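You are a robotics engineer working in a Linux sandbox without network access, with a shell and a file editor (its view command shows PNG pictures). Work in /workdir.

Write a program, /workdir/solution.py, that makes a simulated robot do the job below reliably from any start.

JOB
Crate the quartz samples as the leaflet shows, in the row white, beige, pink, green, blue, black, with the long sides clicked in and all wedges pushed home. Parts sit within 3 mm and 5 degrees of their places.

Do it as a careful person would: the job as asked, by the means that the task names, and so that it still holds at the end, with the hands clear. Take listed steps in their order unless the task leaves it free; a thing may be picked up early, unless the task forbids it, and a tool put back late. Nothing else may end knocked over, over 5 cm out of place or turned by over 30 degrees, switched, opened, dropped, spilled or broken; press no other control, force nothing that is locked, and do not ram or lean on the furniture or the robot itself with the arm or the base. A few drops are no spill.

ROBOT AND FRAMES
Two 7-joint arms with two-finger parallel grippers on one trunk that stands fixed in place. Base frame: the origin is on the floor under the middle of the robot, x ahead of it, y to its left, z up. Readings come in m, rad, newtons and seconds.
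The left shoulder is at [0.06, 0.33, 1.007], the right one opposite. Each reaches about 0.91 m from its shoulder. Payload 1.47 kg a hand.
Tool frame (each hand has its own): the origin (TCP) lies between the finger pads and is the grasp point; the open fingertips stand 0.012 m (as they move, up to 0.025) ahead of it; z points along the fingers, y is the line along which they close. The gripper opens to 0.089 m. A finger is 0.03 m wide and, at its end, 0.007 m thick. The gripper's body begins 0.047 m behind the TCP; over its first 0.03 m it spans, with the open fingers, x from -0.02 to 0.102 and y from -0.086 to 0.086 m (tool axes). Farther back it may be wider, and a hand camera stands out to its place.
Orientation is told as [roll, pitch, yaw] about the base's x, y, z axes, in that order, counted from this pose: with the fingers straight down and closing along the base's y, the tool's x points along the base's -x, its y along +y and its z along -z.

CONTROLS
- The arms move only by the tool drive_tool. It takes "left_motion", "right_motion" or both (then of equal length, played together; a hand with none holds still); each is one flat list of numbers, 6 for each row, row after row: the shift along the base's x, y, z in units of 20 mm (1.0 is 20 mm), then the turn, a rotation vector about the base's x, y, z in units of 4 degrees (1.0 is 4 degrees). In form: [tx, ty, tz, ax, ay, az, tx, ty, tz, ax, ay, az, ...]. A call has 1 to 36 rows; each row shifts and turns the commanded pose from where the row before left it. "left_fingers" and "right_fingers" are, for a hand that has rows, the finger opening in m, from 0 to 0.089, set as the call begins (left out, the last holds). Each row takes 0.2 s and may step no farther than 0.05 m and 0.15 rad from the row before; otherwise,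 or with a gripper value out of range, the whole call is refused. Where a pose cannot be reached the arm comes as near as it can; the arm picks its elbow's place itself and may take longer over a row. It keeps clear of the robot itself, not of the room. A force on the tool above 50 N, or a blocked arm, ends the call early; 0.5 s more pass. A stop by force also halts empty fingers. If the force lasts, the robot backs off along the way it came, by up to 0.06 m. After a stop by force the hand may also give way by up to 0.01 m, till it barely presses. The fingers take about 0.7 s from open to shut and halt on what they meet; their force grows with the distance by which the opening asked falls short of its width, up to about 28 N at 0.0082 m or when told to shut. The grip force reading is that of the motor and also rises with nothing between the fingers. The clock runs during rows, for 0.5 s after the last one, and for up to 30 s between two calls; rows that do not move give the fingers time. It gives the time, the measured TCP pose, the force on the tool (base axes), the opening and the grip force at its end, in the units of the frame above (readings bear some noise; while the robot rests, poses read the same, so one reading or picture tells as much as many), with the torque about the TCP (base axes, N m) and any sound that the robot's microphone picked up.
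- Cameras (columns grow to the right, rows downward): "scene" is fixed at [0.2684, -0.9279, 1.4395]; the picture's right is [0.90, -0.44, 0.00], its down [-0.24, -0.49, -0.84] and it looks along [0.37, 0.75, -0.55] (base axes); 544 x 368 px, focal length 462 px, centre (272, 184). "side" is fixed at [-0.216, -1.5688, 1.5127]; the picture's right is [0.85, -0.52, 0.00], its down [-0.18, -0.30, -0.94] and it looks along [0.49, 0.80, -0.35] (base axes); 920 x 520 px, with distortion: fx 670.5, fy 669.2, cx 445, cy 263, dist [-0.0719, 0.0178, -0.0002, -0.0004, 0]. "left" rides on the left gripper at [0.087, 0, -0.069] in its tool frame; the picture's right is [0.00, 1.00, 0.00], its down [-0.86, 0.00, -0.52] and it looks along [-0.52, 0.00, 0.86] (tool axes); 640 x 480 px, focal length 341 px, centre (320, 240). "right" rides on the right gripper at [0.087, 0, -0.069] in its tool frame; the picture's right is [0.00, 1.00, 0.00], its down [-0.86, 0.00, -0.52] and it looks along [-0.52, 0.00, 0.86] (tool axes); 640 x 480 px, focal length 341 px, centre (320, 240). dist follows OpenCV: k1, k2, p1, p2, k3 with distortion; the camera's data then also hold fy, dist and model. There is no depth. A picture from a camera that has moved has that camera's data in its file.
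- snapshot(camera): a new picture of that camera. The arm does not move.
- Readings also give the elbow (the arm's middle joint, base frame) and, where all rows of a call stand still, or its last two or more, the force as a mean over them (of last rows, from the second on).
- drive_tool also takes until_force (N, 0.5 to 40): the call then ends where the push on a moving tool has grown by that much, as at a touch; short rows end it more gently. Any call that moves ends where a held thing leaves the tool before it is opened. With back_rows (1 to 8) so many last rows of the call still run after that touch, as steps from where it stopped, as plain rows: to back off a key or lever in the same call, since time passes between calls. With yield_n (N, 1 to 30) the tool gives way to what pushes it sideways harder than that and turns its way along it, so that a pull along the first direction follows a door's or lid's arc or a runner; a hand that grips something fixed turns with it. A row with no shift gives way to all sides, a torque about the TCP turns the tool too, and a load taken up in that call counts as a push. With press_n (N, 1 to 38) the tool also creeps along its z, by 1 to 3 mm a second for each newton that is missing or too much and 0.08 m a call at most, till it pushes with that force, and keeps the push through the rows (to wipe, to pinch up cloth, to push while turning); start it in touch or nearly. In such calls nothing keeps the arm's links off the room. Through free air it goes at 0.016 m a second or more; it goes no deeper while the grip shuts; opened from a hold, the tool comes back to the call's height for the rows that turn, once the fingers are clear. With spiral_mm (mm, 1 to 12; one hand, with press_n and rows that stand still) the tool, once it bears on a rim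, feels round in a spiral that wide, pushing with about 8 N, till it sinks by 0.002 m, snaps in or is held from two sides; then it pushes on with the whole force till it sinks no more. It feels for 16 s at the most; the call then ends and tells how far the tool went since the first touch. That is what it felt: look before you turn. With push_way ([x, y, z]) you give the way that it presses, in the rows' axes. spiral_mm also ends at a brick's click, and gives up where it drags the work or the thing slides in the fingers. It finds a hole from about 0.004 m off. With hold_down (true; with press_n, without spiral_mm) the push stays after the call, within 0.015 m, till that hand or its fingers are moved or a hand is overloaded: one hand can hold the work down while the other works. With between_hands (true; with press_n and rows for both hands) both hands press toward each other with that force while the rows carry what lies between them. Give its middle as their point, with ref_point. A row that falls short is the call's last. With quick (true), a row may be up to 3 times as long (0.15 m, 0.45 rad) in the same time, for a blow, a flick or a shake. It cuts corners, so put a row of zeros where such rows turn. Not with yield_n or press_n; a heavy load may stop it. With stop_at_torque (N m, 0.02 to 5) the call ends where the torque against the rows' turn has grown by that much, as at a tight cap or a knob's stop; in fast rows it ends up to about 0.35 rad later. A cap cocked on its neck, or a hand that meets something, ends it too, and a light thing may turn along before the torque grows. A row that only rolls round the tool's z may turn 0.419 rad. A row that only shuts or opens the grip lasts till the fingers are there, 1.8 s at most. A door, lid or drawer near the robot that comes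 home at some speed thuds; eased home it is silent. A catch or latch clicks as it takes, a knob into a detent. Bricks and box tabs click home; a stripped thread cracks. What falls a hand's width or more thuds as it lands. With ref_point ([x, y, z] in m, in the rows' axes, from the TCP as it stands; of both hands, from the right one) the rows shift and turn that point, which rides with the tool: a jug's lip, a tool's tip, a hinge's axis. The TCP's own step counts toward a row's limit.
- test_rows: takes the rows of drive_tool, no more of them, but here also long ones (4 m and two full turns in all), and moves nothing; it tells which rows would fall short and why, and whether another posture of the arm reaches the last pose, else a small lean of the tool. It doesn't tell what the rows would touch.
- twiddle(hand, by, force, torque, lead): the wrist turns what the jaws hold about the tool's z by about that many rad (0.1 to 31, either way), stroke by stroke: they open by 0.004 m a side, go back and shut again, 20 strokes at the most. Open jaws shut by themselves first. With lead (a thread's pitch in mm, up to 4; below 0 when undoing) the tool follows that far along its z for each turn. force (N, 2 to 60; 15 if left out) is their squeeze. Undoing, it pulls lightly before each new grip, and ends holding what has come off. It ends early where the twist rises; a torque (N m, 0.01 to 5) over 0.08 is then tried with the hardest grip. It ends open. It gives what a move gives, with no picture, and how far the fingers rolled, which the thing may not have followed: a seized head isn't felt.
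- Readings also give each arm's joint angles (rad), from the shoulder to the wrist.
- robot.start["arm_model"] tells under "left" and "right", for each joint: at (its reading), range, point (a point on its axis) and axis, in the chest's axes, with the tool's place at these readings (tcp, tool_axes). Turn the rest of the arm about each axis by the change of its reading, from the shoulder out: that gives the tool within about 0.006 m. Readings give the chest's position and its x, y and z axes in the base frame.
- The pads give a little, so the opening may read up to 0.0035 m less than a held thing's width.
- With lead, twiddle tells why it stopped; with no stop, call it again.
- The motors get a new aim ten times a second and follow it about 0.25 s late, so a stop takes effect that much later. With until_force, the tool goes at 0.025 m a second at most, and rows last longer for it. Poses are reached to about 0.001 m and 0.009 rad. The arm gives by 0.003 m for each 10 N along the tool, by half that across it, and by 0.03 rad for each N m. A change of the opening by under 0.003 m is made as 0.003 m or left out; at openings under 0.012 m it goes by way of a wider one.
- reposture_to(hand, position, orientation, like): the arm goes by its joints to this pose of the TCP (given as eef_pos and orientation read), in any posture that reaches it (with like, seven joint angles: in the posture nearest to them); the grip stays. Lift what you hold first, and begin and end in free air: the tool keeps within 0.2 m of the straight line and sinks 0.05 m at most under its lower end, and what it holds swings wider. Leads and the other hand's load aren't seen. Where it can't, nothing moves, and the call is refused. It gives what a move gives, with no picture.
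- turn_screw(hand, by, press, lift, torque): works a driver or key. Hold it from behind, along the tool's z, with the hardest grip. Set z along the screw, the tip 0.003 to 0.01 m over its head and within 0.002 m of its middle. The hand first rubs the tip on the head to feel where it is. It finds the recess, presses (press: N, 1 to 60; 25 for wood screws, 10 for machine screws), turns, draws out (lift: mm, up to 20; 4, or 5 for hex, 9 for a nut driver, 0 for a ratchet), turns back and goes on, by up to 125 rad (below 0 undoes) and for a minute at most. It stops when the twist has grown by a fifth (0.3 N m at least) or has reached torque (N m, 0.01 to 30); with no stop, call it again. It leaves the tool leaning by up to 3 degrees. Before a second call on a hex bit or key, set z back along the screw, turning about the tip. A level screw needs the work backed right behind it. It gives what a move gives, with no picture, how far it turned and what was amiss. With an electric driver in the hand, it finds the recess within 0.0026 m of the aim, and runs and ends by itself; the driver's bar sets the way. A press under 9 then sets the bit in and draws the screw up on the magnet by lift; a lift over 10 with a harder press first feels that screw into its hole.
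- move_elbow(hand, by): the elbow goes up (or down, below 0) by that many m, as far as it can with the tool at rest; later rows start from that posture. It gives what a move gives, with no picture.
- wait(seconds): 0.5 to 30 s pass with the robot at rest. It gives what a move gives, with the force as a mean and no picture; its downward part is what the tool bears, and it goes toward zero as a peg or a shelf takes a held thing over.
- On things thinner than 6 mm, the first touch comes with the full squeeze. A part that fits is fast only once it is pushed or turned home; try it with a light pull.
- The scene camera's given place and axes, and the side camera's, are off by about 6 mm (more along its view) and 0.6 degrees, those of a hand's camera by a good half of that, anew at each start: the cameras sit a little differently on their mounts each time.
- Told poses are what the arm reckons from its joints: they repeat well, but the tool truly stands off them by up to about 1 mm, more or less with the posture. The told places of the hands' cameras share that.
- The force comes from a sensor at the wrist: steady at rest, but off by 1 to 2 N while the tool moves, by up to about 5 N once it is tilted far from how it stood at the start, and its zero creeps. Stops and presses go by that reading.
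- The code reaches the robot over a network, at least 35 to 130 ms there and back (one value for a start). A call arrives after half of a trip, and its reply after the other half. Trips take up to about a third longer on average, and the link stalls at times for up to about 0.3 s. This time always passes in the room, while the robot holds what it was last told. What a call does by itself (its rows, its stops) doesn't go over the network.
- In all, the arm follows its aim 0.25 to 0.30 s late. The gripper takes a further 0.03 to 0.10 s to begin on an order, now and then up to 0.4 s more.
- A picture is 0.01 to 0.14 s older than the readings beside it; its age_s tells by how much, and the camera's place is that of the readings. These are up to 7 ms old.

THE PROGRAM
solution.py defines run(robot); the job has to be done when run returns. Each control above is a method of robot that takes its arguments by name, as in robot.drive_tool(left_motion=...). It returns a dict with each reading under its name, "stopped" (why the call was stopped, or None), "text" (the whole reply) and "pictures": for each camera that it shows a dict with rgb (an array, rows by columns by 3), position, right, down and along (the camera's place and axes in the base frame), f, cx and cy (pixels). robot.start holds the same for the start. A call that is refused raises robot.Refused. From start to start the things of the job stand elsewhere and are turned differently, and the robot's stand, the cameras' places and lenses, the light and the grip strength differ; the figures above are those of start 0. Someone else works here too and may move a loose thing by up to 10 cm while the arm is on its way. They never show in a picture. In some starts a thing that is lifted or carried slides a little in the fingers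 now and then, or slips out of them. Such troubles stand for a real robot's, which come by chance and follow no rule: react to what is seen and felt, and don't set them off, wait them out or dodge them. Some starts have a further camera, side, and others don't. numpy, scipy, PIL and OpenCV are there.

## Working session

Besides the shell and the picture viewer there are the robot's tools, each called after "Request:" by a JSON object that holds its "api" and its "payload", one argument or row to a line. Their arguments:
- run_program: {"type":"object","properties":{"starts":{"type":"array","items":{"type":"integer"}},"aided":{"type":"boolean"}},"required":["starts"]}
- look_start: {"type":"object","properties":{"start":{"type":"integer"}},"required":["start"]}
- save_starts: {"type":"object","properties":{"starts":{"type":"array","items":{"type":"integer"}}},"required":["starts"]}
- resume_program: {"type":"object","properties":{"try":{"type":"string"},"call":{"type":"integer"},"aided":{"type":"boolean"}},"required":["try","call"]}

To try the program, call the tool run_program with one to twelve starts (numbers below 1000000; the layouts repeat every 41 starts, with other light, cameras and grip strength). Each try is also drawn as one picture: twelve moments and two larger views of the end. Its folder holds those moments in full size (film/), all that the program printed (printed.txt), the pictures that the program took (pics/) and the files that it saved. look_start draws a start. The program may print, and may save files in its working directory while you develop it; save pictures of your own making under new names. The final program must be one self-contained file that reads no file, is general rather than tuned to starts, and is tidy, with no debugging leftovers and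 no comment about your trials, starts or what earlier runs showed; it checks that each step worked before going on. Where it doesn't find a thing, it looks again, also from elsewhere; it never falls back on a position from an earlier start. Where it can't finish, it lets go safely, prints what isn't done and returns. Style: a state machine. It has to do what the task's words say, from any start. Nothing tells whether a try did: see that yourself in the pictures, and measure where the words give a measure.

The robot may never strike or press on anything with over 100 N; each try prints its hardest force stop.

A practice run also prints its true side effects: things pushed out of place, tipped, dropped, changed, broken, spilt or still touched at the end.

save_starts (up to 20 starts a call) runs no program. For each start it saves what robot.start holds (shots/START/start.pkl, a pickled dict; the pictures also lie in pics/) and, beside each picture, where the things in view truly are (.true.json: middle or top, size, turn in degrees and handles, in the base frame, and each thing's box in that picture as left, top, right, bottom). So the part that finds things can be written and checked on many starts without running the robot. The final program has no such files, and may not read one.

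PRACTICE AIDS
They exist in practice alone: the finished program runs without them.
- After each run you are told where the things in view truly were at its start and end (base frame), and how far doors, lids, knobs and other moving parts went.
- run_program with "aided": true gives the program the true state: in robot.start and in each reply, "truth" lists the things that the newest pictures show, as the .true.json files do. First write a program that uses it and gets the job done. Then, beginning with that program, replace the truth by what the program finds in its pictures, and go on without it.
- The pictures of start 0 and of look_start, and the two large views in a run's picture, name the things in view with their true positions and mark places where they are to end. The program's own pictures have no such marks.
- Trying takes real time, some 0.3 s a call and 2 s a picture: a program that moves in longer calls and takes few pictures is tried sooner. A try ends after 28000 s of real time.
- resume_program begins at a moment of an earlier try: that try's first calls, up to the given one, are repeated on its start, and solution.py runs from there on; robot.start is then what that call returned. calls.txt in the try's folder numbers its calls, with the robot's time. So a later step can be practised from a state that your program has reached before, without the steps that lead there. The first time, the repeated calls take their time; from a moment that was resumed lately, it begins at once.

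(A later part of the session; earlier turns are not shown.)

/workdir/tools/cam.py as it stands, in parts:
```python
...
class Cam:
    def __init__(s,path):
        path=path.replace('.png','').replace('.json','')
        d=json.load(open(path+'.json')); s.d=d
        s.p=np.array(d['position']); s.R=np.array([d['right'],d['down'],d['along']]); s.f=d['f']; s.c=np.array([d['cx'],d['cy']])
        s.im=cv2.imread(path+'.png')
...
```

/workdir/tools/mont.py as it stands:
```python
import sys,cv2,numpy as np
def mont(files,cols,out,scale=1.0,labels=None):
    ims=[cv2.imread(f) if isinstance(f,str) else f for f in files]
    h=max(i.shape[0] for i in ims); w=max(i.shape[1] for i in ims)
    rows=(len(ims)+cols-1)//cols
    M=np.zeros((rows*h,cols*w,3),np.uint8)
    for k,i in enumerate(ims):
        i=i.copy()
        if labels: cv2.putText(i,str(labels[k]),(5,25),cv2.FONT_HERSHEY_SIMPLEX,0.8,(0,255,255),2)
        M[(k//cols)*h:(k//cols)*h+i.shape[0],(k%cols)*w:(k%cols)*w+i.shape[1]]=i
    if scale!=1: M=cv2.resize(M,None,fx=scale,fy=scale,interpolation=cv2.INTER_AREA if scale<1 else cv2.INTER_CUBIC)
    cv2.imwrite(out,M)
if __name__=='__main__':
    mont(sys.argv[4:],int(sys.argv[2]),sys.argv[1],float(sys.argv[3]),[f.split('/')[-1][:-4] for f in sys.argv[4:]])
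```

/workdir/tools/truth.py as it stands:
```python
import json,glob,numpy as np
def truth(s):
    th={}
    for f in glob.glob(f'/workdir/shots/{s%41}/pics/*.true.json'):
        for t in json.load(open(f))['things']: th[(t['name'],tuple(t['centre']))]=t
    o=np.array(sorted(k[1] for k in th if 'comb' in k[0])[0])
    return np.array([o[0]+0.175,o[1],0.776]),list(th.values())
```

View /workdir/view/m.png

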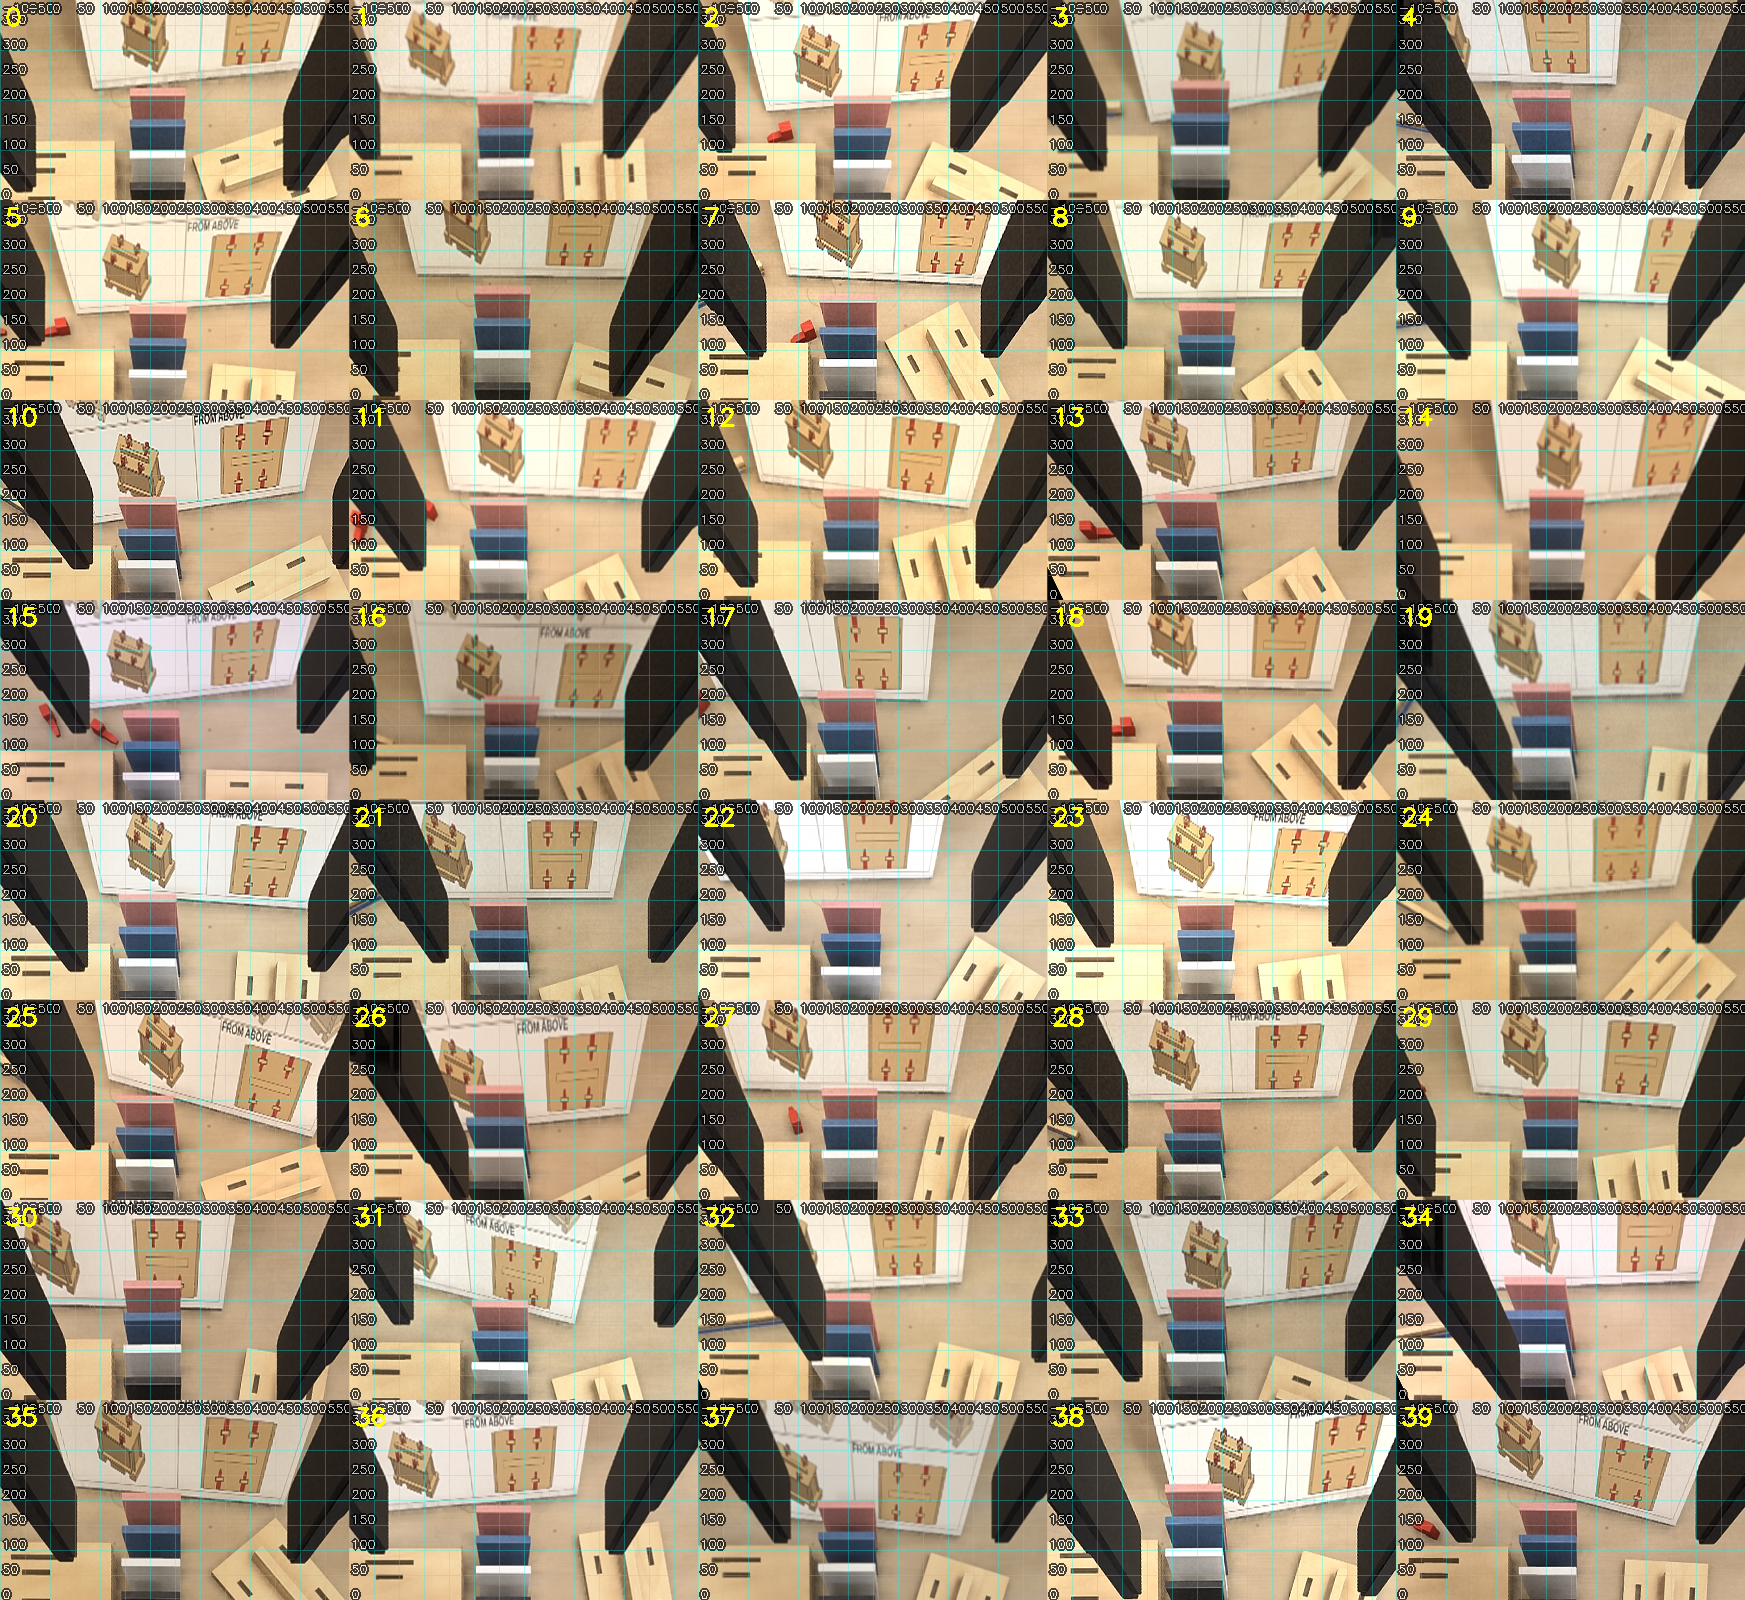

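View /workdir/view/m2.png

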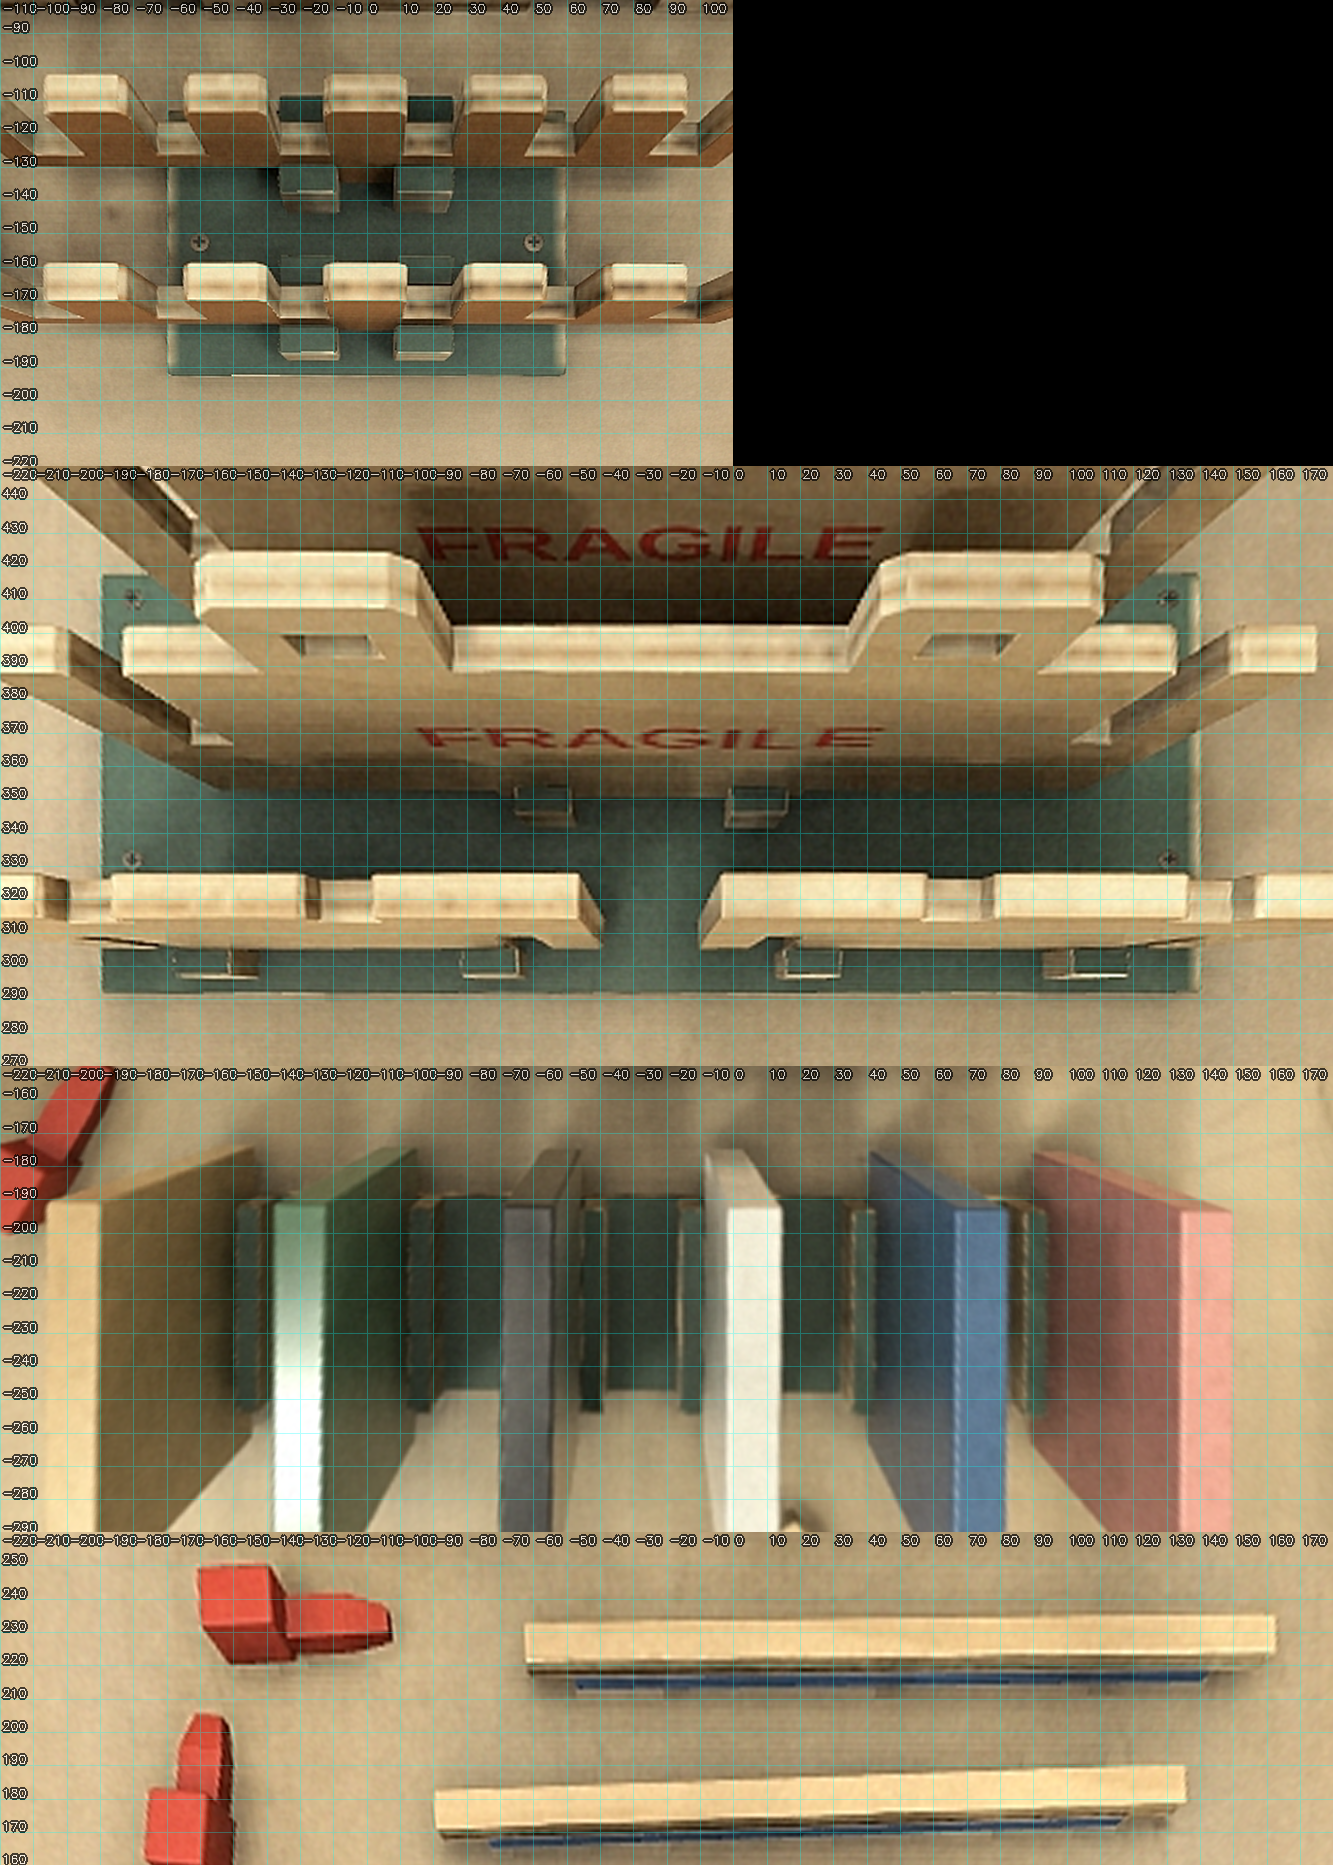

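```bash
mkdir -p /workdir/src && cd /workdir/src && cat > a_geom.py <<'E'
"""Crate six quartz samples as the leaflet shows.

The leaflet's order is: two combs, six samples, two long sides, two ends, two
battens, the lid, four wedges.  Every part is found by fitting its edges to the
hand cameras' pictures, taken by a grasp that the arm can reach at both ends of
the trip, checked in the hand, felt into its seat and checked there.

Poses are 4 x 4 matrices in metres; the tables of shapes and places are in mm.
"""
import itertools
from dataclasses import dataclass, field

import cv2
import numpy as np
from scipy.optimize import least_squares
from scipy.spatial.transform import Rotation

MM = 0.001
DEG = np.pi / 180
UP = np.array([0.0, 0.0, 1.0])


# --------------------------------------------------------------------------
# Poses and boxes
# --------------------------------------------------------------------------

def frame(position=(0, 0, 0), rotvec=(0, 0, 0)):
    pose = np.eye(4)
    pose[:3, :3] = cv2.Rodrigues(np.array(rotvec, float))[0]
    pose[:3, 3] = position
    return pose


def spot(x, y, z, yaw=0):
    """An upright pose from millimetres and degrees."""
    return frame(np.array([x, y, z]) * MM, (0, 0, yaw * DEG))


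def inverse(pose):
    out = np.eye(4)
    out[:3, :3] = pose[:3, :3].T
    out[:3, 3] = -pose[:3, :3].T @ pose[:3, 3]
    return out


def apply(pose, points):
    return np.asarray(points) @ pose[:3, :3].T + pose[:3, 3]


def shifted(pose, shift):
    out = pose.copy()
    out[:3, 3] += shift
    return out


def unit(vector):
    return vector / np.maximum(np.linalg.norm(vector, axis=-1, keepdims=True), 1e-12)


def rotvec_of(matrix):
    return Rotation.from_matrix(matrix[:3, :3]).as_rotvec()


def step_between(start, end):
    """Shift and rotation vector, in the base's axes, that take start to end."""
    return end[:3, 3] - start[:3, 3], rotvec_of(end[:3, :3] @ start[:3, :3].T)


def offset_from(reference, pose):
    """Shift and rotation vector of a pose in the axes of a reference pose."""
    relative = inverse(reference) @ pose
    return np.r_[relative[:3, 3], rotvec_of(relative)]


def yaw_of(pose):
    return np.arctan2(pose[1, 0], pose[0, 0])


class Boxes:
    """A set of oriented boxes."""

    def __init__(self, centres, axes, halves):
        self.centres, self.axes, self.halves = centres, axes, halves

    @classmethod
    def of(cls, spans):
        """From rows of x0, x1, y0, y1, z0, z1 in mm."""
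        spans = np.array(spans, float).reshape(-1, 3, 2) * MM
        return cls(spans.mean(2), np.tile(np.eye(3), (len(spans), 1, 1)), np.abs(np.diff(spans)[..., 0]) / 2)

    @classmethod
    def joined(cls, sets):
        sets = [cls.of([])] + list(sets)
        return cls(*(np.concatenate([getattr(s, name) for s in sets]) for name in ("centres", "axes", "halves")))

    def at(self, pose):
        return Boxes(apply(pose, self.centres), pose[:3, :3] @ self.axes, self.halves)

    def grown(self, margin):
        return Boxes(self.centres, self.axes, self.halves + margin)

    def extents(self):
        return np.einsum("nij,nj->ni", np.abs(self.axes), self.halves)

    def clearance(self, other, enough=0.03):
        """The least gap to another set by separating axes; below zero they overlap."""
        apart = np.abs(self.centres[:, None] - other.centres) - self.extents()[:, None] - other.extents()
        i, j = np.nonzero(apart.max(2) < enough)
        if not len(i):
            return enough
        mine, theirs = self.axes[i].transpose(0, 2, 1), other.axes[j].transpose(0, 2, 1)
        crossed = np.cross(mine[:, :, None], theirs[:, None]).reshape(-1, 9, 3)
        ways = np.concatenate([mine, theirs, unit(crossed)], 1)
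        gaps = np.abs(ways @ (self.centres[i] - other.centres[j])[..., None])
        gaps -= np.abs(ways @ self.axes[i]) @ self.halves[i][..., None]
        gaps -= np.abs(ways @ other.axes[j]) @ other.halves[j][..., None]
        gaps[np.abs(ways).sum(2) < 0.5] = -1
        return min(enough, gaps.max(1).min())

    def hide(self, eye, points, spare=1.5 * MM):
        """Which points lie behind a box as seen from the eye."""
        rays = points - eye
        lengths = np.linalg.norm(rays, axis=1)
        rays = rays / lengths[:, None]
        hidden = np.zeros(len(points), bool)
        if not len(points):
            return hidden
        towards = self.centres - eye
        along = rays @ towards.T
        near = (towards ** 2).sum(1) - along ** 2 < (self.halves ** 2).sum(1)
        i, j = np.nonzero(near)
        origin = np.einsum("nij,ni->nj", self.axes[j], -towards[j])
        way = np.einsum("nij,ni->nj", self.axes[j], rays[i])
        way[np.abs(way) < 1e-9] = 1e-9
        first, second = (-self.halves[j] - origin) / way, (self.halves[j] - origin) / way
        enter, leave = np.minimum(first, second).max(1), np.maximum(first, second).min(1)
        hidden[i[(enter < leave) & (leave > 0) & (enter < lengths[i] - spare)]] = True
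        return hidden


E
cat > b_model.py <<'E'
# --------------------------------------------------------------------------
# The kit.  A part's x runs along it, y through its thickness, z up from its foot.
# --------------------------------------------------------------------------

class Shape:
    """Points along a part's edges, for vision, and boxes that fill it."""

    def __init__(self, edges, spans):
        rows = []
        for start, end, normals in edges:
            count = max(2, round(1.3 * np.sqrt(np.linalg.norm(end - start))))
            for share in (np.arange(count) + 0.8) / (count + 0.6):
                rows.append([(start + share * (end - start)) * MM, unit(end - start), *normals])
        rows = np.array(rows)
        self.points, self.tangents, self.normals = rows[:, 0], rows[:, 1], rows[:, 2:]
        self.boxes = Boxes.of(spans)
        self.low = (self.boxes.centres - self.boxes.halves).min(0)
        self.high = (self.boxes.centres + self.boxes.halves).max(0)
        self.middle = (self.low + self.high) / 2
        self.corners = np.array(list(itertools.product(*zip(self.low, self.high))))


def prism(loop, low, high, axes="xzy", hole=False):
    """Edges of an outline drawn in the first two axes and raised along the third."""
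    loop = np.array(loop, float)
    area = np.sum(loop[:, 0] * np.roll(loop[:, 1], -1) - loop[:, 1] * np.roll(loop[:, 0], -1))
    if (area < 0) != hole:
        loop = loop[::-1]
    basis = np.eye(3)[["xyz".index(name) for name in axes]]
    corners = loop @ basis[:2]
    runs = np.roll(loop, -1, 0) - loop
    walls = unit(np.c_[runs[:, 1], -runs[:, 0]]) @ basis[:2]
    edges = []
    for k, corner in enumerate(corners):
        after = corners[(k + 1) % len(corners)]
        if np.linalg.norm(after - corner) > 4:
            edges.append((corner + low * basis[2], after + low * basis[2], (walls[k], -basis[2])))
            edges.append((corner + high * basis[2], after + high * basis[2], (walls[k], basis[2])))
        if high - low > 4:
            edges.append((corner + low * basis[2], corner + high * basis[2], (walls[k], walls[k - 1])))
    return edges


def oblong(u, v, width, height):
    return [(u + a * width / 2, v + b * height / 2) for a, b in ((-1, -1), (1, -1), (1, 1), (-1, 1))]


def mirrored(half):
    return half + [(-u, v) for u, v in reversed(half)]


def notch(middle, width, floor, mouth, bevel):
    """A bevelled cut in an outline, in order of falling x."""
    right, left, brim = middle + width / 2, middle - width / 2, mouth + np.sign(floor - mouth) * bevel
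    return [(right + bevel, mouth), (right, brim), (right, floor), (left, floor), (left, brim), (left - bevel, mouth)]


def block(x0, x1, y0, y1, z0, z1):
    return prism([(x0, y0), (x1, y0), (x1, y1), (x0, y1)], z0, z1, "xyz")


def plate(spans, half=4.5):
    """Boxes for both halves of a plate, from x0, x1, z0, z1 of one half."""
    return [(side * x0, side * x1, -half, half, z0, z1) for x0, x1, z0, z1 in spans
            for side in ((1,) if x0 == -x1 else (1, -1))]


def comb_shape():
    half = [(25, 0), (25, 11), (98, 11), (98, 41)]
    for middle in (82.5, 49.5, 16.5):
        half += notch(middle, 13.2, 19, 41, 1.5)
    spans = [(-25, 25, 0, 11), (-98, 98, 11, 19), (-9.9, 9.9, 19, 41), (23.1, 42.9, 19, 41),
             (56.1, 75.9, 19, 41), (89.1, 98, 19, 41)]
    return Shape(prism(mirrored(half), -4.5, 4.5), plate(spans))


def side_shape():
    half = [(45, 0), (45, 11), (125, 11), (125, 115), *notch(104.5, 10, 63, 115, 2),
            (73, 115), (73, 142), (69, 146), (41, 146), (37, 142), (37, 115)]
    edges = prism(mirrored(half), -4.5, 4.5)
    for x in (-55, 55):
        edges += prism(oblong(x, 128.8, 14.8, 11.6), -4.5, 4.5, hole=True)
    spans = [(-45, 45, 0, 11), (-125, 125, 11, 63), (-99.5, 99.5, 63, 115), (109.5, 125, 63, 115),
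             (37, 73, 115, 123), (37, 47.6, 123, 134.6), (62.4, 73, 123, 134.6), (37, 73, 134.6, 146)]
    return Shape(edges, plate(spans))


def end_shape():
    half = [*notch(53.5, 10, 52, 0, 1.5)[::-1], (74, 0), (74, 104), *notch(26, 13.2, 94, 104, 1.5)]
    spans = [(-48.5, 48.5, 0, 52), (58.5, 74, 0, 52), (-74, 74, 52, 94), (-19.4, 19.4, 94, 104), (32.6, 74, 94, 104)]
    return Shape(prism(mirrored(half), -4.5, 4.5), plate(spans))


def solid_shape(*spans):
    return Shape([edge for span in spans for edge in block(*span)], spans)


def lid_shape():
    handle = (-88, 88, -8.5, 8.5, 9, 27)
    edges = block(-122, 122, -82, 82, 0, 9) + block(*handle)
    for x, y in itertools.product((-55, 55), (-53.5, 53.5)):
        edges += prism(oblong(x, y, 37.6, 10.6), 0, 9, "xyz", hole=True)
    spans = [handle, (-122, 122, -48.2, 48.2, 0, 9)]
    for side in (-1, 1):
        spans.append((-122, 122, side * 58.8, side * 82, 0, 9))
        spans += [(x0, x1, side * 48.2, side * 58.8, 0, 9) for x0, x1 in ((-122, -73.8), (-36.2, 36.2), (73.8, 122))]
    return Shape(edges, spans)


def wedge_shape():
    head = (-11, 11, -9, 9, 0, 20)
    tongue = prism([(11, -6.5), (29, -6.5), (41, -4), (41, 4), (29, 6.5), (11, 6.5)], 0, 9.5, "xyz")
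    for start, end, _ in tongue:
        for corner in (start, end):
            if corner[0] > 40:
                corner[2] = min(corner[2], 6.5)
    return Shape(block(*head) + tongue, [head, (11, 29, -6.5, 6.5, 0, 9.5), (29, 41, -5, 5, 0, 7.5)])


def base_shape():
    edges = prism(oblong(0, 0, 160, 270), 0, 0, "xyz")
    for x, length in ((-53.5, 91), (-26, 51), (26, 51), (53.5, 91)):
        edges += prism(oblong(x, 0, 10, length), 0, 0, "xyz", hole=True)
    return Shape([edge for edge in edges if edge[2][1][2] > 0], [(-80, 80, -135, 135, -36, 0)])


def leaflet_shape():
    """The leaflet's face, in a frame at the middle of its lower edge with z up the sheet."""
    edges = prism(oblong(0, 148.5, 420, 297), 0, 0, "yzx")
    return Shape([edge for edge in edges if edge[2][1][0] < 0], [(0, 6, -210, 210, -12, 297)])


@dataclass
class Kind:
    """What the hand needs to know about one kind of part (mm)."""
    name: str
    shape: Shape
    thickness: float       # between the fingers
    top: float             # height of the gripped edge
    reach_down: tuple      # heights down to which a finger may go, best first
    grip_at: tuple         # places along the part for the grip, best first
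    drawn_out: float       # lift that frees it from its stand
    sunk_in: float         # travel from meeting its seat to sitting in it
    loose: bool = False    # it lies on the bench, not in a stand


COMB = Kind("comb", comb_shape(), 9, 41, (20, 24), (0,), 16, 11)
SAMPLE = Kind("sample", solid_shape((-45, 45, -6, 6, 0, 80)), 12, 80, (54, 60, 65), (0, 8, -8, 16, -16), 22, 22)
SIDE = Kind("long side", side_shape(), 9, 115, (100.5,), (0, 8, -8, 16, -16), 22, 11)
END = Kind("end", end_shape(), 9, 104, (84, 89.5), (0,), 22, 104)
BATTEN = Kind("batten", solid_shape((-113, 113, -6, 6, 5, 15), (-98, 98, -5, 5, 0, 5)), 12, 15, (2.5,),
              (0, 12, -12, 24, -24), 0, 15, loose=True)
LID = Kind("lid", lid_shape(), 17, 27, (10.5,), (0, 5, -5), 0, 31, loose=True)
WEDGE = Kind("wedge", wedge_shape(), 18, 20, (2.0,), (-7, -10), 0, 30, loose=True)
BASE = base_shape()
LEAFLET = leaflet_shape()
LEAFLET_LEAN = frame((0, 0, 13 * MM), (0, 32 * DEG, 0))
ROW = ("white", "beige", "pink", "green", "blue", "black")

# Places are given from the middle of the base's top, x away from the robot.
BENCH_Z = -36
STAND_Z = -30
COMB_STANDS = [spot(x, 0, STAND_Z, 90) for x in (-131, -175)]
SAMPLE_STANDS = [spot(x, -215, STAND_Z, 90) for x in range(-150, 101, 50)]
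SIDE_STANDS = [spot(-25, y, STAND_Z) for y in (355, 400)]
END_STANDS = [spot(x, 310, STAND_Z) for x in (63, -113)]
BENCH = Boxes.of([(-400, 600, -900, 900, BENCH_Z - 40, BENCH_Z)])


def stand_boxes():
    sets = [Boxes.of([(x0, x1, y0, y1, BENCH_Z, STAND_Z) for x0, x1, y0, y1 in
                      ((-193, -113, -60, 60), (-170, 120, -242, -188), (-190, 140, 292, 418))])]
    for stands, (x0, x1), gap, height in ((COMB_STANDS, (9, 25), 5.3, 15), (SAMPLE_STANDS, (0, 27), 6.8, 20),
                                          (SIDE_STANDS, (23, 39), 5.3, 21), (END_STANDS, (34, 50), 5.3, 21)):
        posts = Boxes.of([(a * x0, a * x1, b * gap, b * (gap + 8), 0, height) for a in (-1, 1) for b in (-1, 1)])
        sets += [posts.at(stand) for stand in stands]
    return Boxes.joined(sets)


STANDS = stand_boxes()


# --------------------------------------------------------------------------
# The hand and the arm
# --------------------------------------------------------------------------

HAND_DOWN = np.diag([-1.0, 1.0, -1.0])
WIDE_OPEN = 0.089
WRIST_BEHIND, WRIST_ASIDE = 0.247, 0.076
PAD_HALF = 15


def tip_ahead(width):
    """How far the fingertips stand ahead of the TCP at an opening."""
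    return np.interp(width, (0, 0.02, 0.035, 0.05, 0.07, 0.089), (0.0242, 0.0245, 0.0238, 0.0222, 0.018, 0.012))


def finger_boxes(width):
    w, tip = width / MM / 2, tip_ahead(width) / MM
    spans = [(-15, 15, w, w + 7, tip - 41, tip - 3), (-12, 12, w, w + 7, tip - 3, tip),
             (-8, 8, w + 7, w + 13, tip - 41, tip - 7), (-15, 15, w + 2, w + 19, -48, tip - 38),
             (-9, 9, w + 19, w + 33, -60, tip - 50), (-9, 9, w + 33, min(w + 49, 86), -68, tip - 60)]
    return Boxes.of([(x0, x1, s * y0, s * y1, z0, z1) for x0, x1, y0, y1, z0, z1 in spans for s in (-1, 1)])


HAND_BODY = Boxes.of([(-23, 33, -52, 52, -85, -46), (-37, 37, -52, 52, -150, -85), (-56, -25, -17, 17, -118, -79),
                      (-40, 40, -52, 52, -285, -150)])
HAND_CAMERA = Boxes.of([(71, 111, -14, 14, -98, -60), (33, 75, -6, 6, -126, -86)])


E
cat > c_vision.py <<'E'
# --------------------------------------------------------------------------
# Vision
# --------------------------------------------------------------------------

class Picture:
    """One picture, with the camera's told pose and its arm's correction to it."""

    def __init__(self, data, arm, blinds):
        self.rgb = np.asarray(data["rgb"])
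        self.height, self.width = self.rgb.shape[:2]
        self.told = np.eye(4)
        self.told[:3, :3] = Rotation.from_matrix(np.c_[data["right"], data["down"], data["along"]]).as_matrix()
        self.told[:3, 3] = data["position"]
        self.focal = data["f"]
        self.centre = np.array([data["cx"], data["cy"]]) - 0.5
        self.arm, self.blinds = arm, blinds
        self.smooth = cv2.GaussianBlur(self.rgb.astype(np.float32), (0, 0), 0.8)
        self.smooth /= np.percentile(self.smooth[::4, ::4].mean(2), 85)

    @property
    def pose(self):
        return self.told @ self.arm.mount

    @property
    def eye(self):
        return self.pose[:3, 3]

    def project(self, points, pose=None):
        """Pixels and depths of points in the base frame."""
        local = apply(inverse(self.pose if pose is None else pose), points)
        return local[..., :2] / np.maximum(local[..., 2:], 1e-3) * self.focal + self.centre, local[..., 2]

    def contains(self, points, border=3):
        pixels, depth = self.project(points)
        return (depth > 0.02) & np.all((pixels >= border) & (pixels <= np.array([self.width, self.height]) - 1 - border), -1)

    def shows(self, points, obstacles):
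        """Which points are in the frame and hidden neither by the obstacles nor by the robot."""
        seen = self.contains(points)
        seen[seen] = ~Boxes.joined([obstacles, self.blinds]).hide(self.eye, points[seen])
        return seen

    def on_level(self, pixels, height):
        """Where the rays through pixels meet a level plane."""
        pixels = np.atleast_2d(pixels)
        rays = np.c_[(pixels - self.centre) / self.focal, np.ones(len(pixels))] @ self.pose[:3, :3].T
        return self.eye + rays * (height - self.eye[2]) / np.minimum(rays[:, 2:], -1e-3)

    def sample(self, pixels, image=None):
        """Colours at a two-dimensional array of pixels."""
        return cv2.remap(self.smooth if image is None else image, pixels.astype(np.float32), None,
                         cv2.INTER_LINEAR, borderMode=cv2.BORDER_REPLICATE)


def visible_edges(picture, shape, pose, obstacles):
    """Indices of the shape's edge points that a picture should show."""
    points = apply(pose, shape.points)
    to_eye = unit(apply(inverse(pose), picture.eye) - shape.points)
    facing = np.einsum("nkj,nj->nk", shape.normals, to_eye).max(1) > 0.02
    across = np.abs((to_eye * shape.tangents).sum(1)) < 0.97
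    index = np.nonzero(facing & across)[0]
    solid = Boxes.joined([obstacles, shape.boxes.grown(-0.25 * MM).at(pose)])
    return index[picture.shows(points[index], solid)]


def edge_lines(picture, shape, pose, index):
    """Pixels of edge points, and unit normals of their edges in the picture."""
    pixels = picture.project(apply(pose, shape.points[index]))[0]
    along = unit(picture.project(apply(pose, shape.points[index] + MM * shape.tangents[index]))[0] - pixels)
    return pixels, np.c_[-along[:, 1], along[:, 0]]


def edge_strengths(picture, pixels, normals, span):
    """Strength of the edges that run the right way, every half pixel across each line."""
    offsets = np.arange(-span - 1.5, span + 1.51, 0.5)
    grid = pixels[:, None] + offsets[:, None] * normals[:, None]
    along = np.c_[normals[:, 1], -normals[:, 0]][:, None]
    before, middle, after = (picture.sample(grid + k * along) for k in (-1.0, 0.0, 1.0))
    profile = (before + middle + after) / 3
    across = np.linalg.norm(profile[:, 4:] - profile[:, :-4], axis=2)
    slant = np.linalg.norm(after - before, axis=2)[:, 2:-2]
    return offsets[2:-2], np.maximum(across - slant, 0)


def nearest_edges(picture, pixels, normals, span, faint=0.035):
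    """For each line the offset of the likeliest edge across it, and its strength (0: none)."""
    offsets, strength = edge_strengths(picture, pixels, normals, span)
    left, middle, right = strength[:, :-2], strength[:, 1:-1], strength[:, 2:]
    peaks = (middle >= left) & (middle > right) & (middle > faint)
    appeal = peaks * np.sqrt(np.minimum(middle, 0.4)) * np.exp(-(offsets[1:-1] / span) ** 2)
    rows, best = np.arange(len(pixels)), appeal.argmax(1)
    left, middle, right = left[rows, best], middle[rows, best], right[rows, best]
    finer = 0.25 * (left - right) / np.minimum(left - 2 * middle + right, -1e-6)
    return offsets[1:-1][best] + finer, middle * peaks[rows, best]


@dataclass
class Fit:
    pose: np.ndarray
    share: float           # of the visible edge points, the share that lie on an edge
    count: int             # edge points that should be visible
    doubt: np.ndarray      # standard deviations of the six freedoms


def fit_edges(shape, guess, pictures, obstacles, slack, spans=(6, 4, 2.5, 1.5, 1.5), pivot=None, anchor=None):
    """Move a shape till its edges lie on those of the pictures.

    slack gives, in the shape's axes, how far (mm) and by how much (degrees) it may
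    be off the anchor pose; a zero fixes that freedom.
    """
    pivot = frame(shape.middle if pivot is None else pivot)
    anchor = guess if anchor is None else anchor
    slack = np.maximum(np.array(slack, float) * np.repeat([MM, DEG], 3), 1e-7)
    pose, share, count, matrix = guess, 0.0, 0, np.diag(slack ** -2)
    for turn, span in enumerate(spans):
        if turn in (0, 2):
            indices = [visible_edges(picture, shape, pose, obstacles) for picture in pictures]
        rows, misses, strengths = [], [], []
        for picture, index in zip(pictures, indices):
            if not len(index):
                continue
            pixels, normals = edge_lines(picture, shape, pose, index)
            miss, strength = nearest_edges(picture, pixels, normals, span)
            to_camera = inverse(picture.pose) @ pose
            local = apply(to_camera, shape.points[index])
            pull = np.c_[normals, -(normals * local[:, :2]).sum(1) / local[:, 2]] * picture.focal / local[:, 2:]
            pull = pull @ to_camera[:3, :3]
            rows.append(np.c_[pull, np.cross(shape.points[index] - pivot[:3, 3], pull)])
            misses.append(miss)
            strengths.append(strength)
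        if not rows:
            return Fit(guess, 0.0, 0, slack)
        rows, misses, strengths = np.concatenate(rows), np.concatenate(misses), np.concatenate(strengths)
        drift, step = offset_from(anchor @ pivot, pose @ pivot), np.zeros(6)
        for _ in range(5):
            weights = np.minimum(strengths / 0.15, 1) / (1 + ((misses - rows @ step) / (0.35 * span)) ** 2) ** 2
            matrix = (rows.T * weights) @ rows + np.diag(slack ** -2)
            step = np.linalg.solve(matrix, (rows.T * weights) @ misses - drift / slack ** 2)
        pose = pose @ pivot @ frame(step[:3], step[3:]) @ inverse(pivot)
        share = np.mean(np.minimum(strengths / 0.08, 1) * np.exp(-((misses - rows @ step) / 1.0) ** 2))
        count = len(misses)
    return Fit(pose, float(share), count, np.sqrt(np.diag(np.linalg.inv(matrix))))


def calibrate(arm, pictures, station, obstacles):
    """Find how an arm's camera sits on its mount, and the base, from pictures of the base."""
    prior = np.repeat([4 * MM, 0.4 * DEG], 3)
    mount = offset_from(np.eye(4), arm.mount)
    for _ in range(2):
        seen = []
        for picture in pictures:
            fit = fit_edges(BASE, station, [picture], obstacles, (10, 10, 5, 1, 1, 2), (14, 9, 5, 3, 2, 1.5))
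            if fit.share < 0.55:
                continue
            index = visible_edges(picture, BASE, fit.pose, obstacles)
            pixels, normals = edge_lines(picture, BASE, fit.pose, index)
            miss, strength = nearest_edges(picture, pixels, normals, 1.5)
            good = strength > 0.06
            seen.append((picture, BASE.points[index][good], (pixels + miss[:, None] * normals)[good], normals[good]))
        if len(seen) < 3:
            return None

        def misses(values, start=station, seen=seen):
            base, camera = start @ frame(values[:3], (0, 0, values[3])), frame(values[4:7], values[7:])
            errors = [((picture.project(apply(base, points), picture.told @ camera)[0] - found) * normals).sum(1)
                      for picture, points, found, normals in seen]
            return np.concatenate(errors + [values[4:] / prior])

        values = least_squares(misses, np.r_[np.zeros(4), mount], loss="soft_l1", f_scale=0.5, x_scale=MM).x
        station, mount = station @ frame(values[:3], (0, 0, values[3])), values[4:]
        arm.mount = frame(mount[:3], mount[3:])
    return station


def top_face_candidates(shape, level, pictures, region, obstacles, yaws, count, cell=0.002):
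    """Poses at which a shape's bright top face best matches the pictures' edges.

    level is the face's height in the shape; region is x0, x1, y0, y1 and the
    height of that face in the base frame.
    """
    x0, x1, y0, y1, height = region
    xs, ys = np.meshgrid(np.arange(x0, x1, cell), np.arange(y0, y1, cell))
    plane = np.dstack([xs, ys, np.full(xs.shape, height)])
    field_sum, views = np.zeros(xs.shape + (2,), np.float32), np.zeros(xs.shape, np.float32)
    for picture in pictures:
        coarse = plane[::3, ::3]
        seen = picture.shows(coarse.reshape(-1, 3), obstacles).reshape(coarse.shape[:2]).astype(np.uint8)
        seen = cv2.resize(cv2.erode(seen, np.ones((3, 3))), xs.shape[::-1], interpolation=cv2.INTER_NEAREST)
        tone = cv2.GaussianBlur(picture.sample(picture.project(plane)[0])[..., :2].mean(2), (0, 0), 1.0)
        slope = np.dstack([cv2.Sobel(tone, -1, 1, 0), cv2.Sobel(tone, -1, 0, 1)]) / 8
        field_sum += slope / (np.linalg.norm(slope, axis=2, keepdims=True) + 0.015) * seen[..., None]
        views += seen
    slopes = field_sum / np.maximum(views, 1)[..., None]

    on_top = (np.abs(shape.points[:, 2] - level) < 1e-6) & (shape.normals[:, 1, 2] > 0.9)
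    points, inward = shape.points[on_top, :2], -shape.normals[on_top, 0, :2]
    pad = int(np.linalg.norm(points, axis=1).max() / cell) + 2
    slopes = np.pad(slopes, ((pad, pad), (pad, pad), (0, 0))).transpose(2, 0, 1).copy()
    best, best_yaw = np.zeros(xs.shape, np.float32), np.zeros(xs.shape)
    for yaw in yaws:
        turn = frame(rotvec=(0, 0, yaw))[:2, :2]
        score = np.zeros(xs.shape, np.float32)
        for (i, j), (a, b) in zip(np.round(points @ turn.T / cell).astype(int) + pad, (inward @ turn.T).tolist()):
            window = slopes[:, j:j + xs.shape[0], i:i + xs.shape[1]]
            score += a * window[0] + b * window[1]
        best_yaw[score > best] = yaw
        best = np.maximum(best, score)
    found = []
    for _ in range(count):
        j, i = np.unravel_index(best.argmax(), best.shape)
        found.append((best[j, i] / len(points), frame(plane[j, i] - level * UP, (0, 0, best_yaw[j, i]))))
        local = apply(inverse(found[-1][1]), plane)
        best[(np.abs(local[..., 0]) < 0.06) & (np.abs(local[..., 1]) < 0.012)] = 0
    return found


E
cd /workdir; cat > tools/lib.py <<'E'
import glob,json,pickle,sys,time
src=''.join(open(f).read() for f in sorted(glob.glob('/workdir/src/[a-x]_*.py')))
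exec(compile(src,'core','exec'))
sys.path.insert(0,'/workdir/tools')
from truth import truth
from mont import mont
np.set_printoptions(precision=4,suppress=True,linewidth=160)
class FakeArm:
    def __init__(s): s.mount=np.eye(4)
CAM_IN_TOOL=np.eye(4); CAM_IN_TOOL[:3,:3]=Rotation.from_matrix(np.array([[0,1,0],[-0.855,0,-0.519],[-0.519,0,0.855]]).T).as_matrix(); CAM_IN_TOOL[:3,3]=[0.087,0,-0.069]
def load(path,arm=None,width=0.089):
    path=path.replace('.png','')
    d=json.load(open(path+'.json')); d['rgb']=cv2.imread(path+'.png')[...,::-1].copy()
    p=Picture(d,arm or FakeArm(),Boxes.of([]))
    p.blinds=finger_boxes(width).grown(0.003).at(p.told@inverse(CAM_IN_TOOL)); return p
def draw(pic,items,obst=None,k=2):
    im=cv2.resize(np.ascontiguousarray(pic.rgb[...,::-1]),None,fx=k,fy=k,interpolation=cv2.INTER_CUBIC)
    for it in items:
        shape,pose=it[:2]; col=it[2] if len(it)>2 else (0,255,0)
        idx=visible_edges(pic,shape,pose,obst or Boxes.of([]))
        if len(idx):
            px,n=edge_lines(pic,shape,pose,idx)
            for p,nn in zip(px,n):
                t=np.array([nn[1],-nn[0]])*1.5; a=((p+0.5)*k-0.5+t)*16; b=((p+0.5)*k-0.5-t)*16
                cv2.line(im,tuple(a.astype(int)),tuple(b.astype(int)),col,1,cv2.LINE_AA,4)
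    return im
E
cat > tools/t1.py <<'E'
exec(open('/workdir/tools/lib.py').read())
for s in range(40):
    P,_=truth(s); t=time.time()
    pics=[load(f'shots/{s}/pics/000_{c}') for c in('left','right')]
    out=[]
    for pp in ([pics[0]],[pics[1]]):
        c=top_face_candidates(BASE,0,pp,(0.3,0.95,-0.4,0.4,0.776),Boxes.of([]),np.arange(-12,12.1,2)*DEG,3)
        f=fit_edges(BASE,c[0][1],pp,Boxes.of([]),(10,10,5,1,1,3))
        out.append(f'{np.round((c[0][1][:3,3]-P)*1000)} {c[0][0]:.2f} {c[1][0]:.2f} fit {np.round((f.pose[:3,3]-P)*1000)} {f.share:.2f} {f.count}')
    print(s,*out,round(time.time()-t,1))
E
python3 tools/t1.py
```

```text
0 [-1. -4.  0.] 0.63 0.39 fit [-3. -2.  3.] 0.93 146 [1. 0. 0.] 0.45 0.34 fit [-1. -1.  2.] 0.90 101 0.6
1 [ 5. -4.  0.] 0.80 0.54 fit [ 4. -4.  2.] 0.96 176 [3. 4. 0.] 0.66 0.36 fit [2. 5. 1.] 0.87 160 0.6
2 [-3.  0.  0.] 0.62 0.37 fit [ 0. -1. -1.] 0.94 144 [ 3. -4.  0.] 0.74 0.46 fit [ 2. -4.  1.] 0.94 165 0.6
3 [-1.  2.  0.] 0.80 0.52 fit [-0.  1. -1.] 0.94 175 [9. 8. 0.] 0.47 0.31 fit [5. 2. 6.] 0.88 111 0.6
4 [1. 2. 0.] 0.80 0.52 fit [ 3.  2. -1.] 0.88 174 [-3.  2.  0.] 0.62 0.45 fit [-2.  2. -0.] 0.93 140 0.7
5 [ 1. -2.  0.] 0.80 0.52 fit [-2. -0.  3.] 0.86 177 [-3.  2.  0.] 0.82 0.53 fit [-6.  0.  5.] 0.90 187 0.6
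6 [-1. -2.  0.] 0.77 0.49 fit [-0. -1.  1.] 0.86 175 [3. 6. 0.] 0.44 0.29 fit [3. 5. 1.] 0.90 100 0.6
7 [3. 4. 0.] 0.81 0.53 fit [ 4.  3. -1.] 0.86 180 [5. 4. 0.] 0.69 0.45 fit [3. 4. 1.] 0.91 157 0.6
8 [-3.  0.  0.] 0.88 0.58 fit [-3.  0.  1.] 0.97 190 [  1. -10.   0.] 0.75 0.49 fit [ 6. -4. -7.] 0.89 172 0.7
9 [ 3. -4.  0.] 0.86 0.57 fit [ 2. -4.  2.] 0.96 185 [3. 4. 0.] 0.68 0.44 fit [ 0. -0.  5.] 0.87 152 0.6
10 [-1.  2.  0.] 0.83 0.54 fit [ 1.  1. -2.] 0.92 182 [-3. -2.  0.] 0.70 0.49 fit [-6. -3.  4.] 0.96 158 0.6
11 [-1.  0.  0.] 0.81 0.54 fit [ 4.  0. -6.] 0.90 190 [-1.  4.  0.] 0.69 0.44 fit [-3.  1.  2.] 0.86 158 0.6
12 [ 1. -4.  0.] 0.82 0.53 fit [-0. -3.  1.] 0.94 176 [3. 0. 0.] 0.45 0.28 fit [ 4.  1. -1.] 0.93 104 0.6
13 [ 3. -2.  0.] 0.84 0.55 fit [ 5. -2. -3.] 0.91 183 [ 3. 12.  0.] 0.51 0.40 fit [-4.  6.  7.] 0.93 124 0.6
14 [-1. -2.  0.] 0.74 0.49 fit [-3. -0.  3.] 0.94 172 [-5. -4.  0.] 0.43 0.33 fit [-2. -1. -3.] 0.90 105 0.7
15 [  3. -10.   0.] 0.79 0.53 fit [ 1. -7.  5.] 0.87 172 [-3. -4.  0.] 0.78 0.52 fit [-1. -1. -3.] 0.89 170 0.6
16 [-3.  2.  0.] 0.90 0.60 fit [-2.  2. -1.] 0.95 190 [-1. -2.  0.] 0.70 0.41 fit [-2. -3.  2.] 0.89 155 0.6
17 [-1. -2.  0.] 0.57 0.34 fit [-3. -1.  1.] 0.91 128 [-1. -6.  0.] 0.65 0.42 fit [ 2. -3. -3.] 0.91 149 0.6
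18 [ 7. -2.  0.] 0.74 0.52 fit [-1.  0.  7.] 0.91 168 [-1.  6.  0.] 0.54 0.36 fit [-0.  6. -0.] 0.86 133 0.6
19 [9. 3. 0.] 0.59 0.35 fit [8. 4. 2.] 0.93 142 [-3. -3.  0.] 0.55 0.41 fit [-2. -3.  0.] 0.83 131 0.7
20 [-3.  8.  0.] 0.85 0.51 fit [-0.  9. -3.] 0.88 190 [1. 2. 0.] 0.70 0.47 fit [-2. -0.  3.] 0.92 157 0.6
21 [3. 4. 0.] 0.79 0.52 fit [ 4.  5. -2.] 0.82 178 [-1. -2.  0.] 0.71 0.48 fit [-0. -2. -0.] 0.92 160 0.6
22 [1. 0. 0.] 0.87 0.58 fit [-2.  1.  6.] 0.91 190 [5. 0. 0.] 0.70 0.47 fit [ 4. -1.  2.] 0.94 160 0.6
23 [-1.  0.  0.] 0.86 0.57 fit [-2. -1.  1.] 0.89 188 [ 1. -4.  0.] 0.67 0.41 fit [ 1. -4.  0.] 0.95 162 0.6
24 [5. 0. 0.] 0.68 0.40 fit [2. 1. 4.] 0.93 151 [-1. -4.  0.] 0.74 0.47 fit [ 1. -3. -2.] 0.86 169 0.6
25 [ 5. -2.  0.] 0.85 0.58 fit [ 3. -2.  1.] 0.91 181 [5. 6. 0.] 0.71 0.48 fit [2. 2. 4.] 0.92 160 0.7
26 [-3. -2.  0.] 0.79 0.52 fit [ 0. -3. -2.] 0.93 173 [-1. -8.  0.] 0.56 0.42 fit [ 3. -3. -4.] 0.91 131 0.6
27 [-1.  0.  0.] 0.69 0.45 fit [ 1. -1. -2.] 0.95 160 [-1.  2.  0.] 0.37 0.27 fit [ 4.  4. -4.] 0.97 92 0.6
28 [ 7. -2.  0.] 0.86 0.55 fit [ 2. -2.  5.] 0.86 190 [-1.  2.  0.] 0.75 0.49 fit [-1.  2.  0.] 0.94 167 0.6
29 [1. 2. 0.] 0.76 0.49 fit [ 5.  1. -5.] 0.89 170 [-1.  0.  0.] 0.29 0.27 fit [ 1.  0. -0.] 0.97 68 0.6
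30 [-3.  4.  0.] 0.81 0.55 fit [-3.  4.  1.] 0.90 175 [-1.  2.  0.] 0.36 0.28 fit [-0.  2.  1.] 0.94 87 0.7
31 [-1.  2.  0.] 0.89 0.59 fit [-1.  2.  0.] 0.94 190 [7. 6. 0.] 0.81 0.49 fit [4. 2. 5.] 0.94 182 0.6
32 [-5. -2.  0.] 0.78 0.52 fit [-1. -3. -4.] 0.89 171 [ 3. -4.  0.] 0.64 0.45 fit [ 2. -5.  2.] 0.87 142 0.6
33 [ 5. -2.  0.] 0.80 0.52 fit [ 6. -1. -1.] 0.95 173 [3. 0. 0.] 0.66 0.43 fit [ 4. -1. -0.] 0.93 152 0.6
34 [ 1. -2.  0.] 0.78 0.52 fit [ 1. -3.  0.] 0.87 172 [1. 0. 0.] 0.53 0.39 fit [1. 1. 1.] 0.90 124 0.6
35 [-3.  2.  0.] 0.85 0.55 fit [-6.  4.  3.] 0.87 183 [3. 4. 0.] 0.68 0.45 fit [-1. -0.  5.] 0.93 154 0.6
36 [-1.  4.  0.] 0.81 0.54 fit [ 3.  2. -8.] 0.94 185 [-3.  2.  0.] 0.76 0.45 fit [ 0.  5. -5.] 0.89 173 0.6
37 [-1.  4.  0.] 0.88 0.58 fit [-2.  3.  2.] 0.96 190 [ 1. -2.  0.] 0.74 0.48 fit [ 3.  0. -2.] 0.90 163 0.6
38 [-3. -2.  0.] 0.78 0.51 fit [-1. -3. -3.] 0.87 173 [1. 0. 0.] 0.58 0.34 fit [ 0. -1.  0.] 0.93 137 0.6
39 [5. 0. 0.] 0.85 0.57 fit [ 7. -1. -6.] 0.94 190 [1. 0. 0.] 0.75 0.50 fit [-1. -2.  4.] 0.94 167 0.6
```

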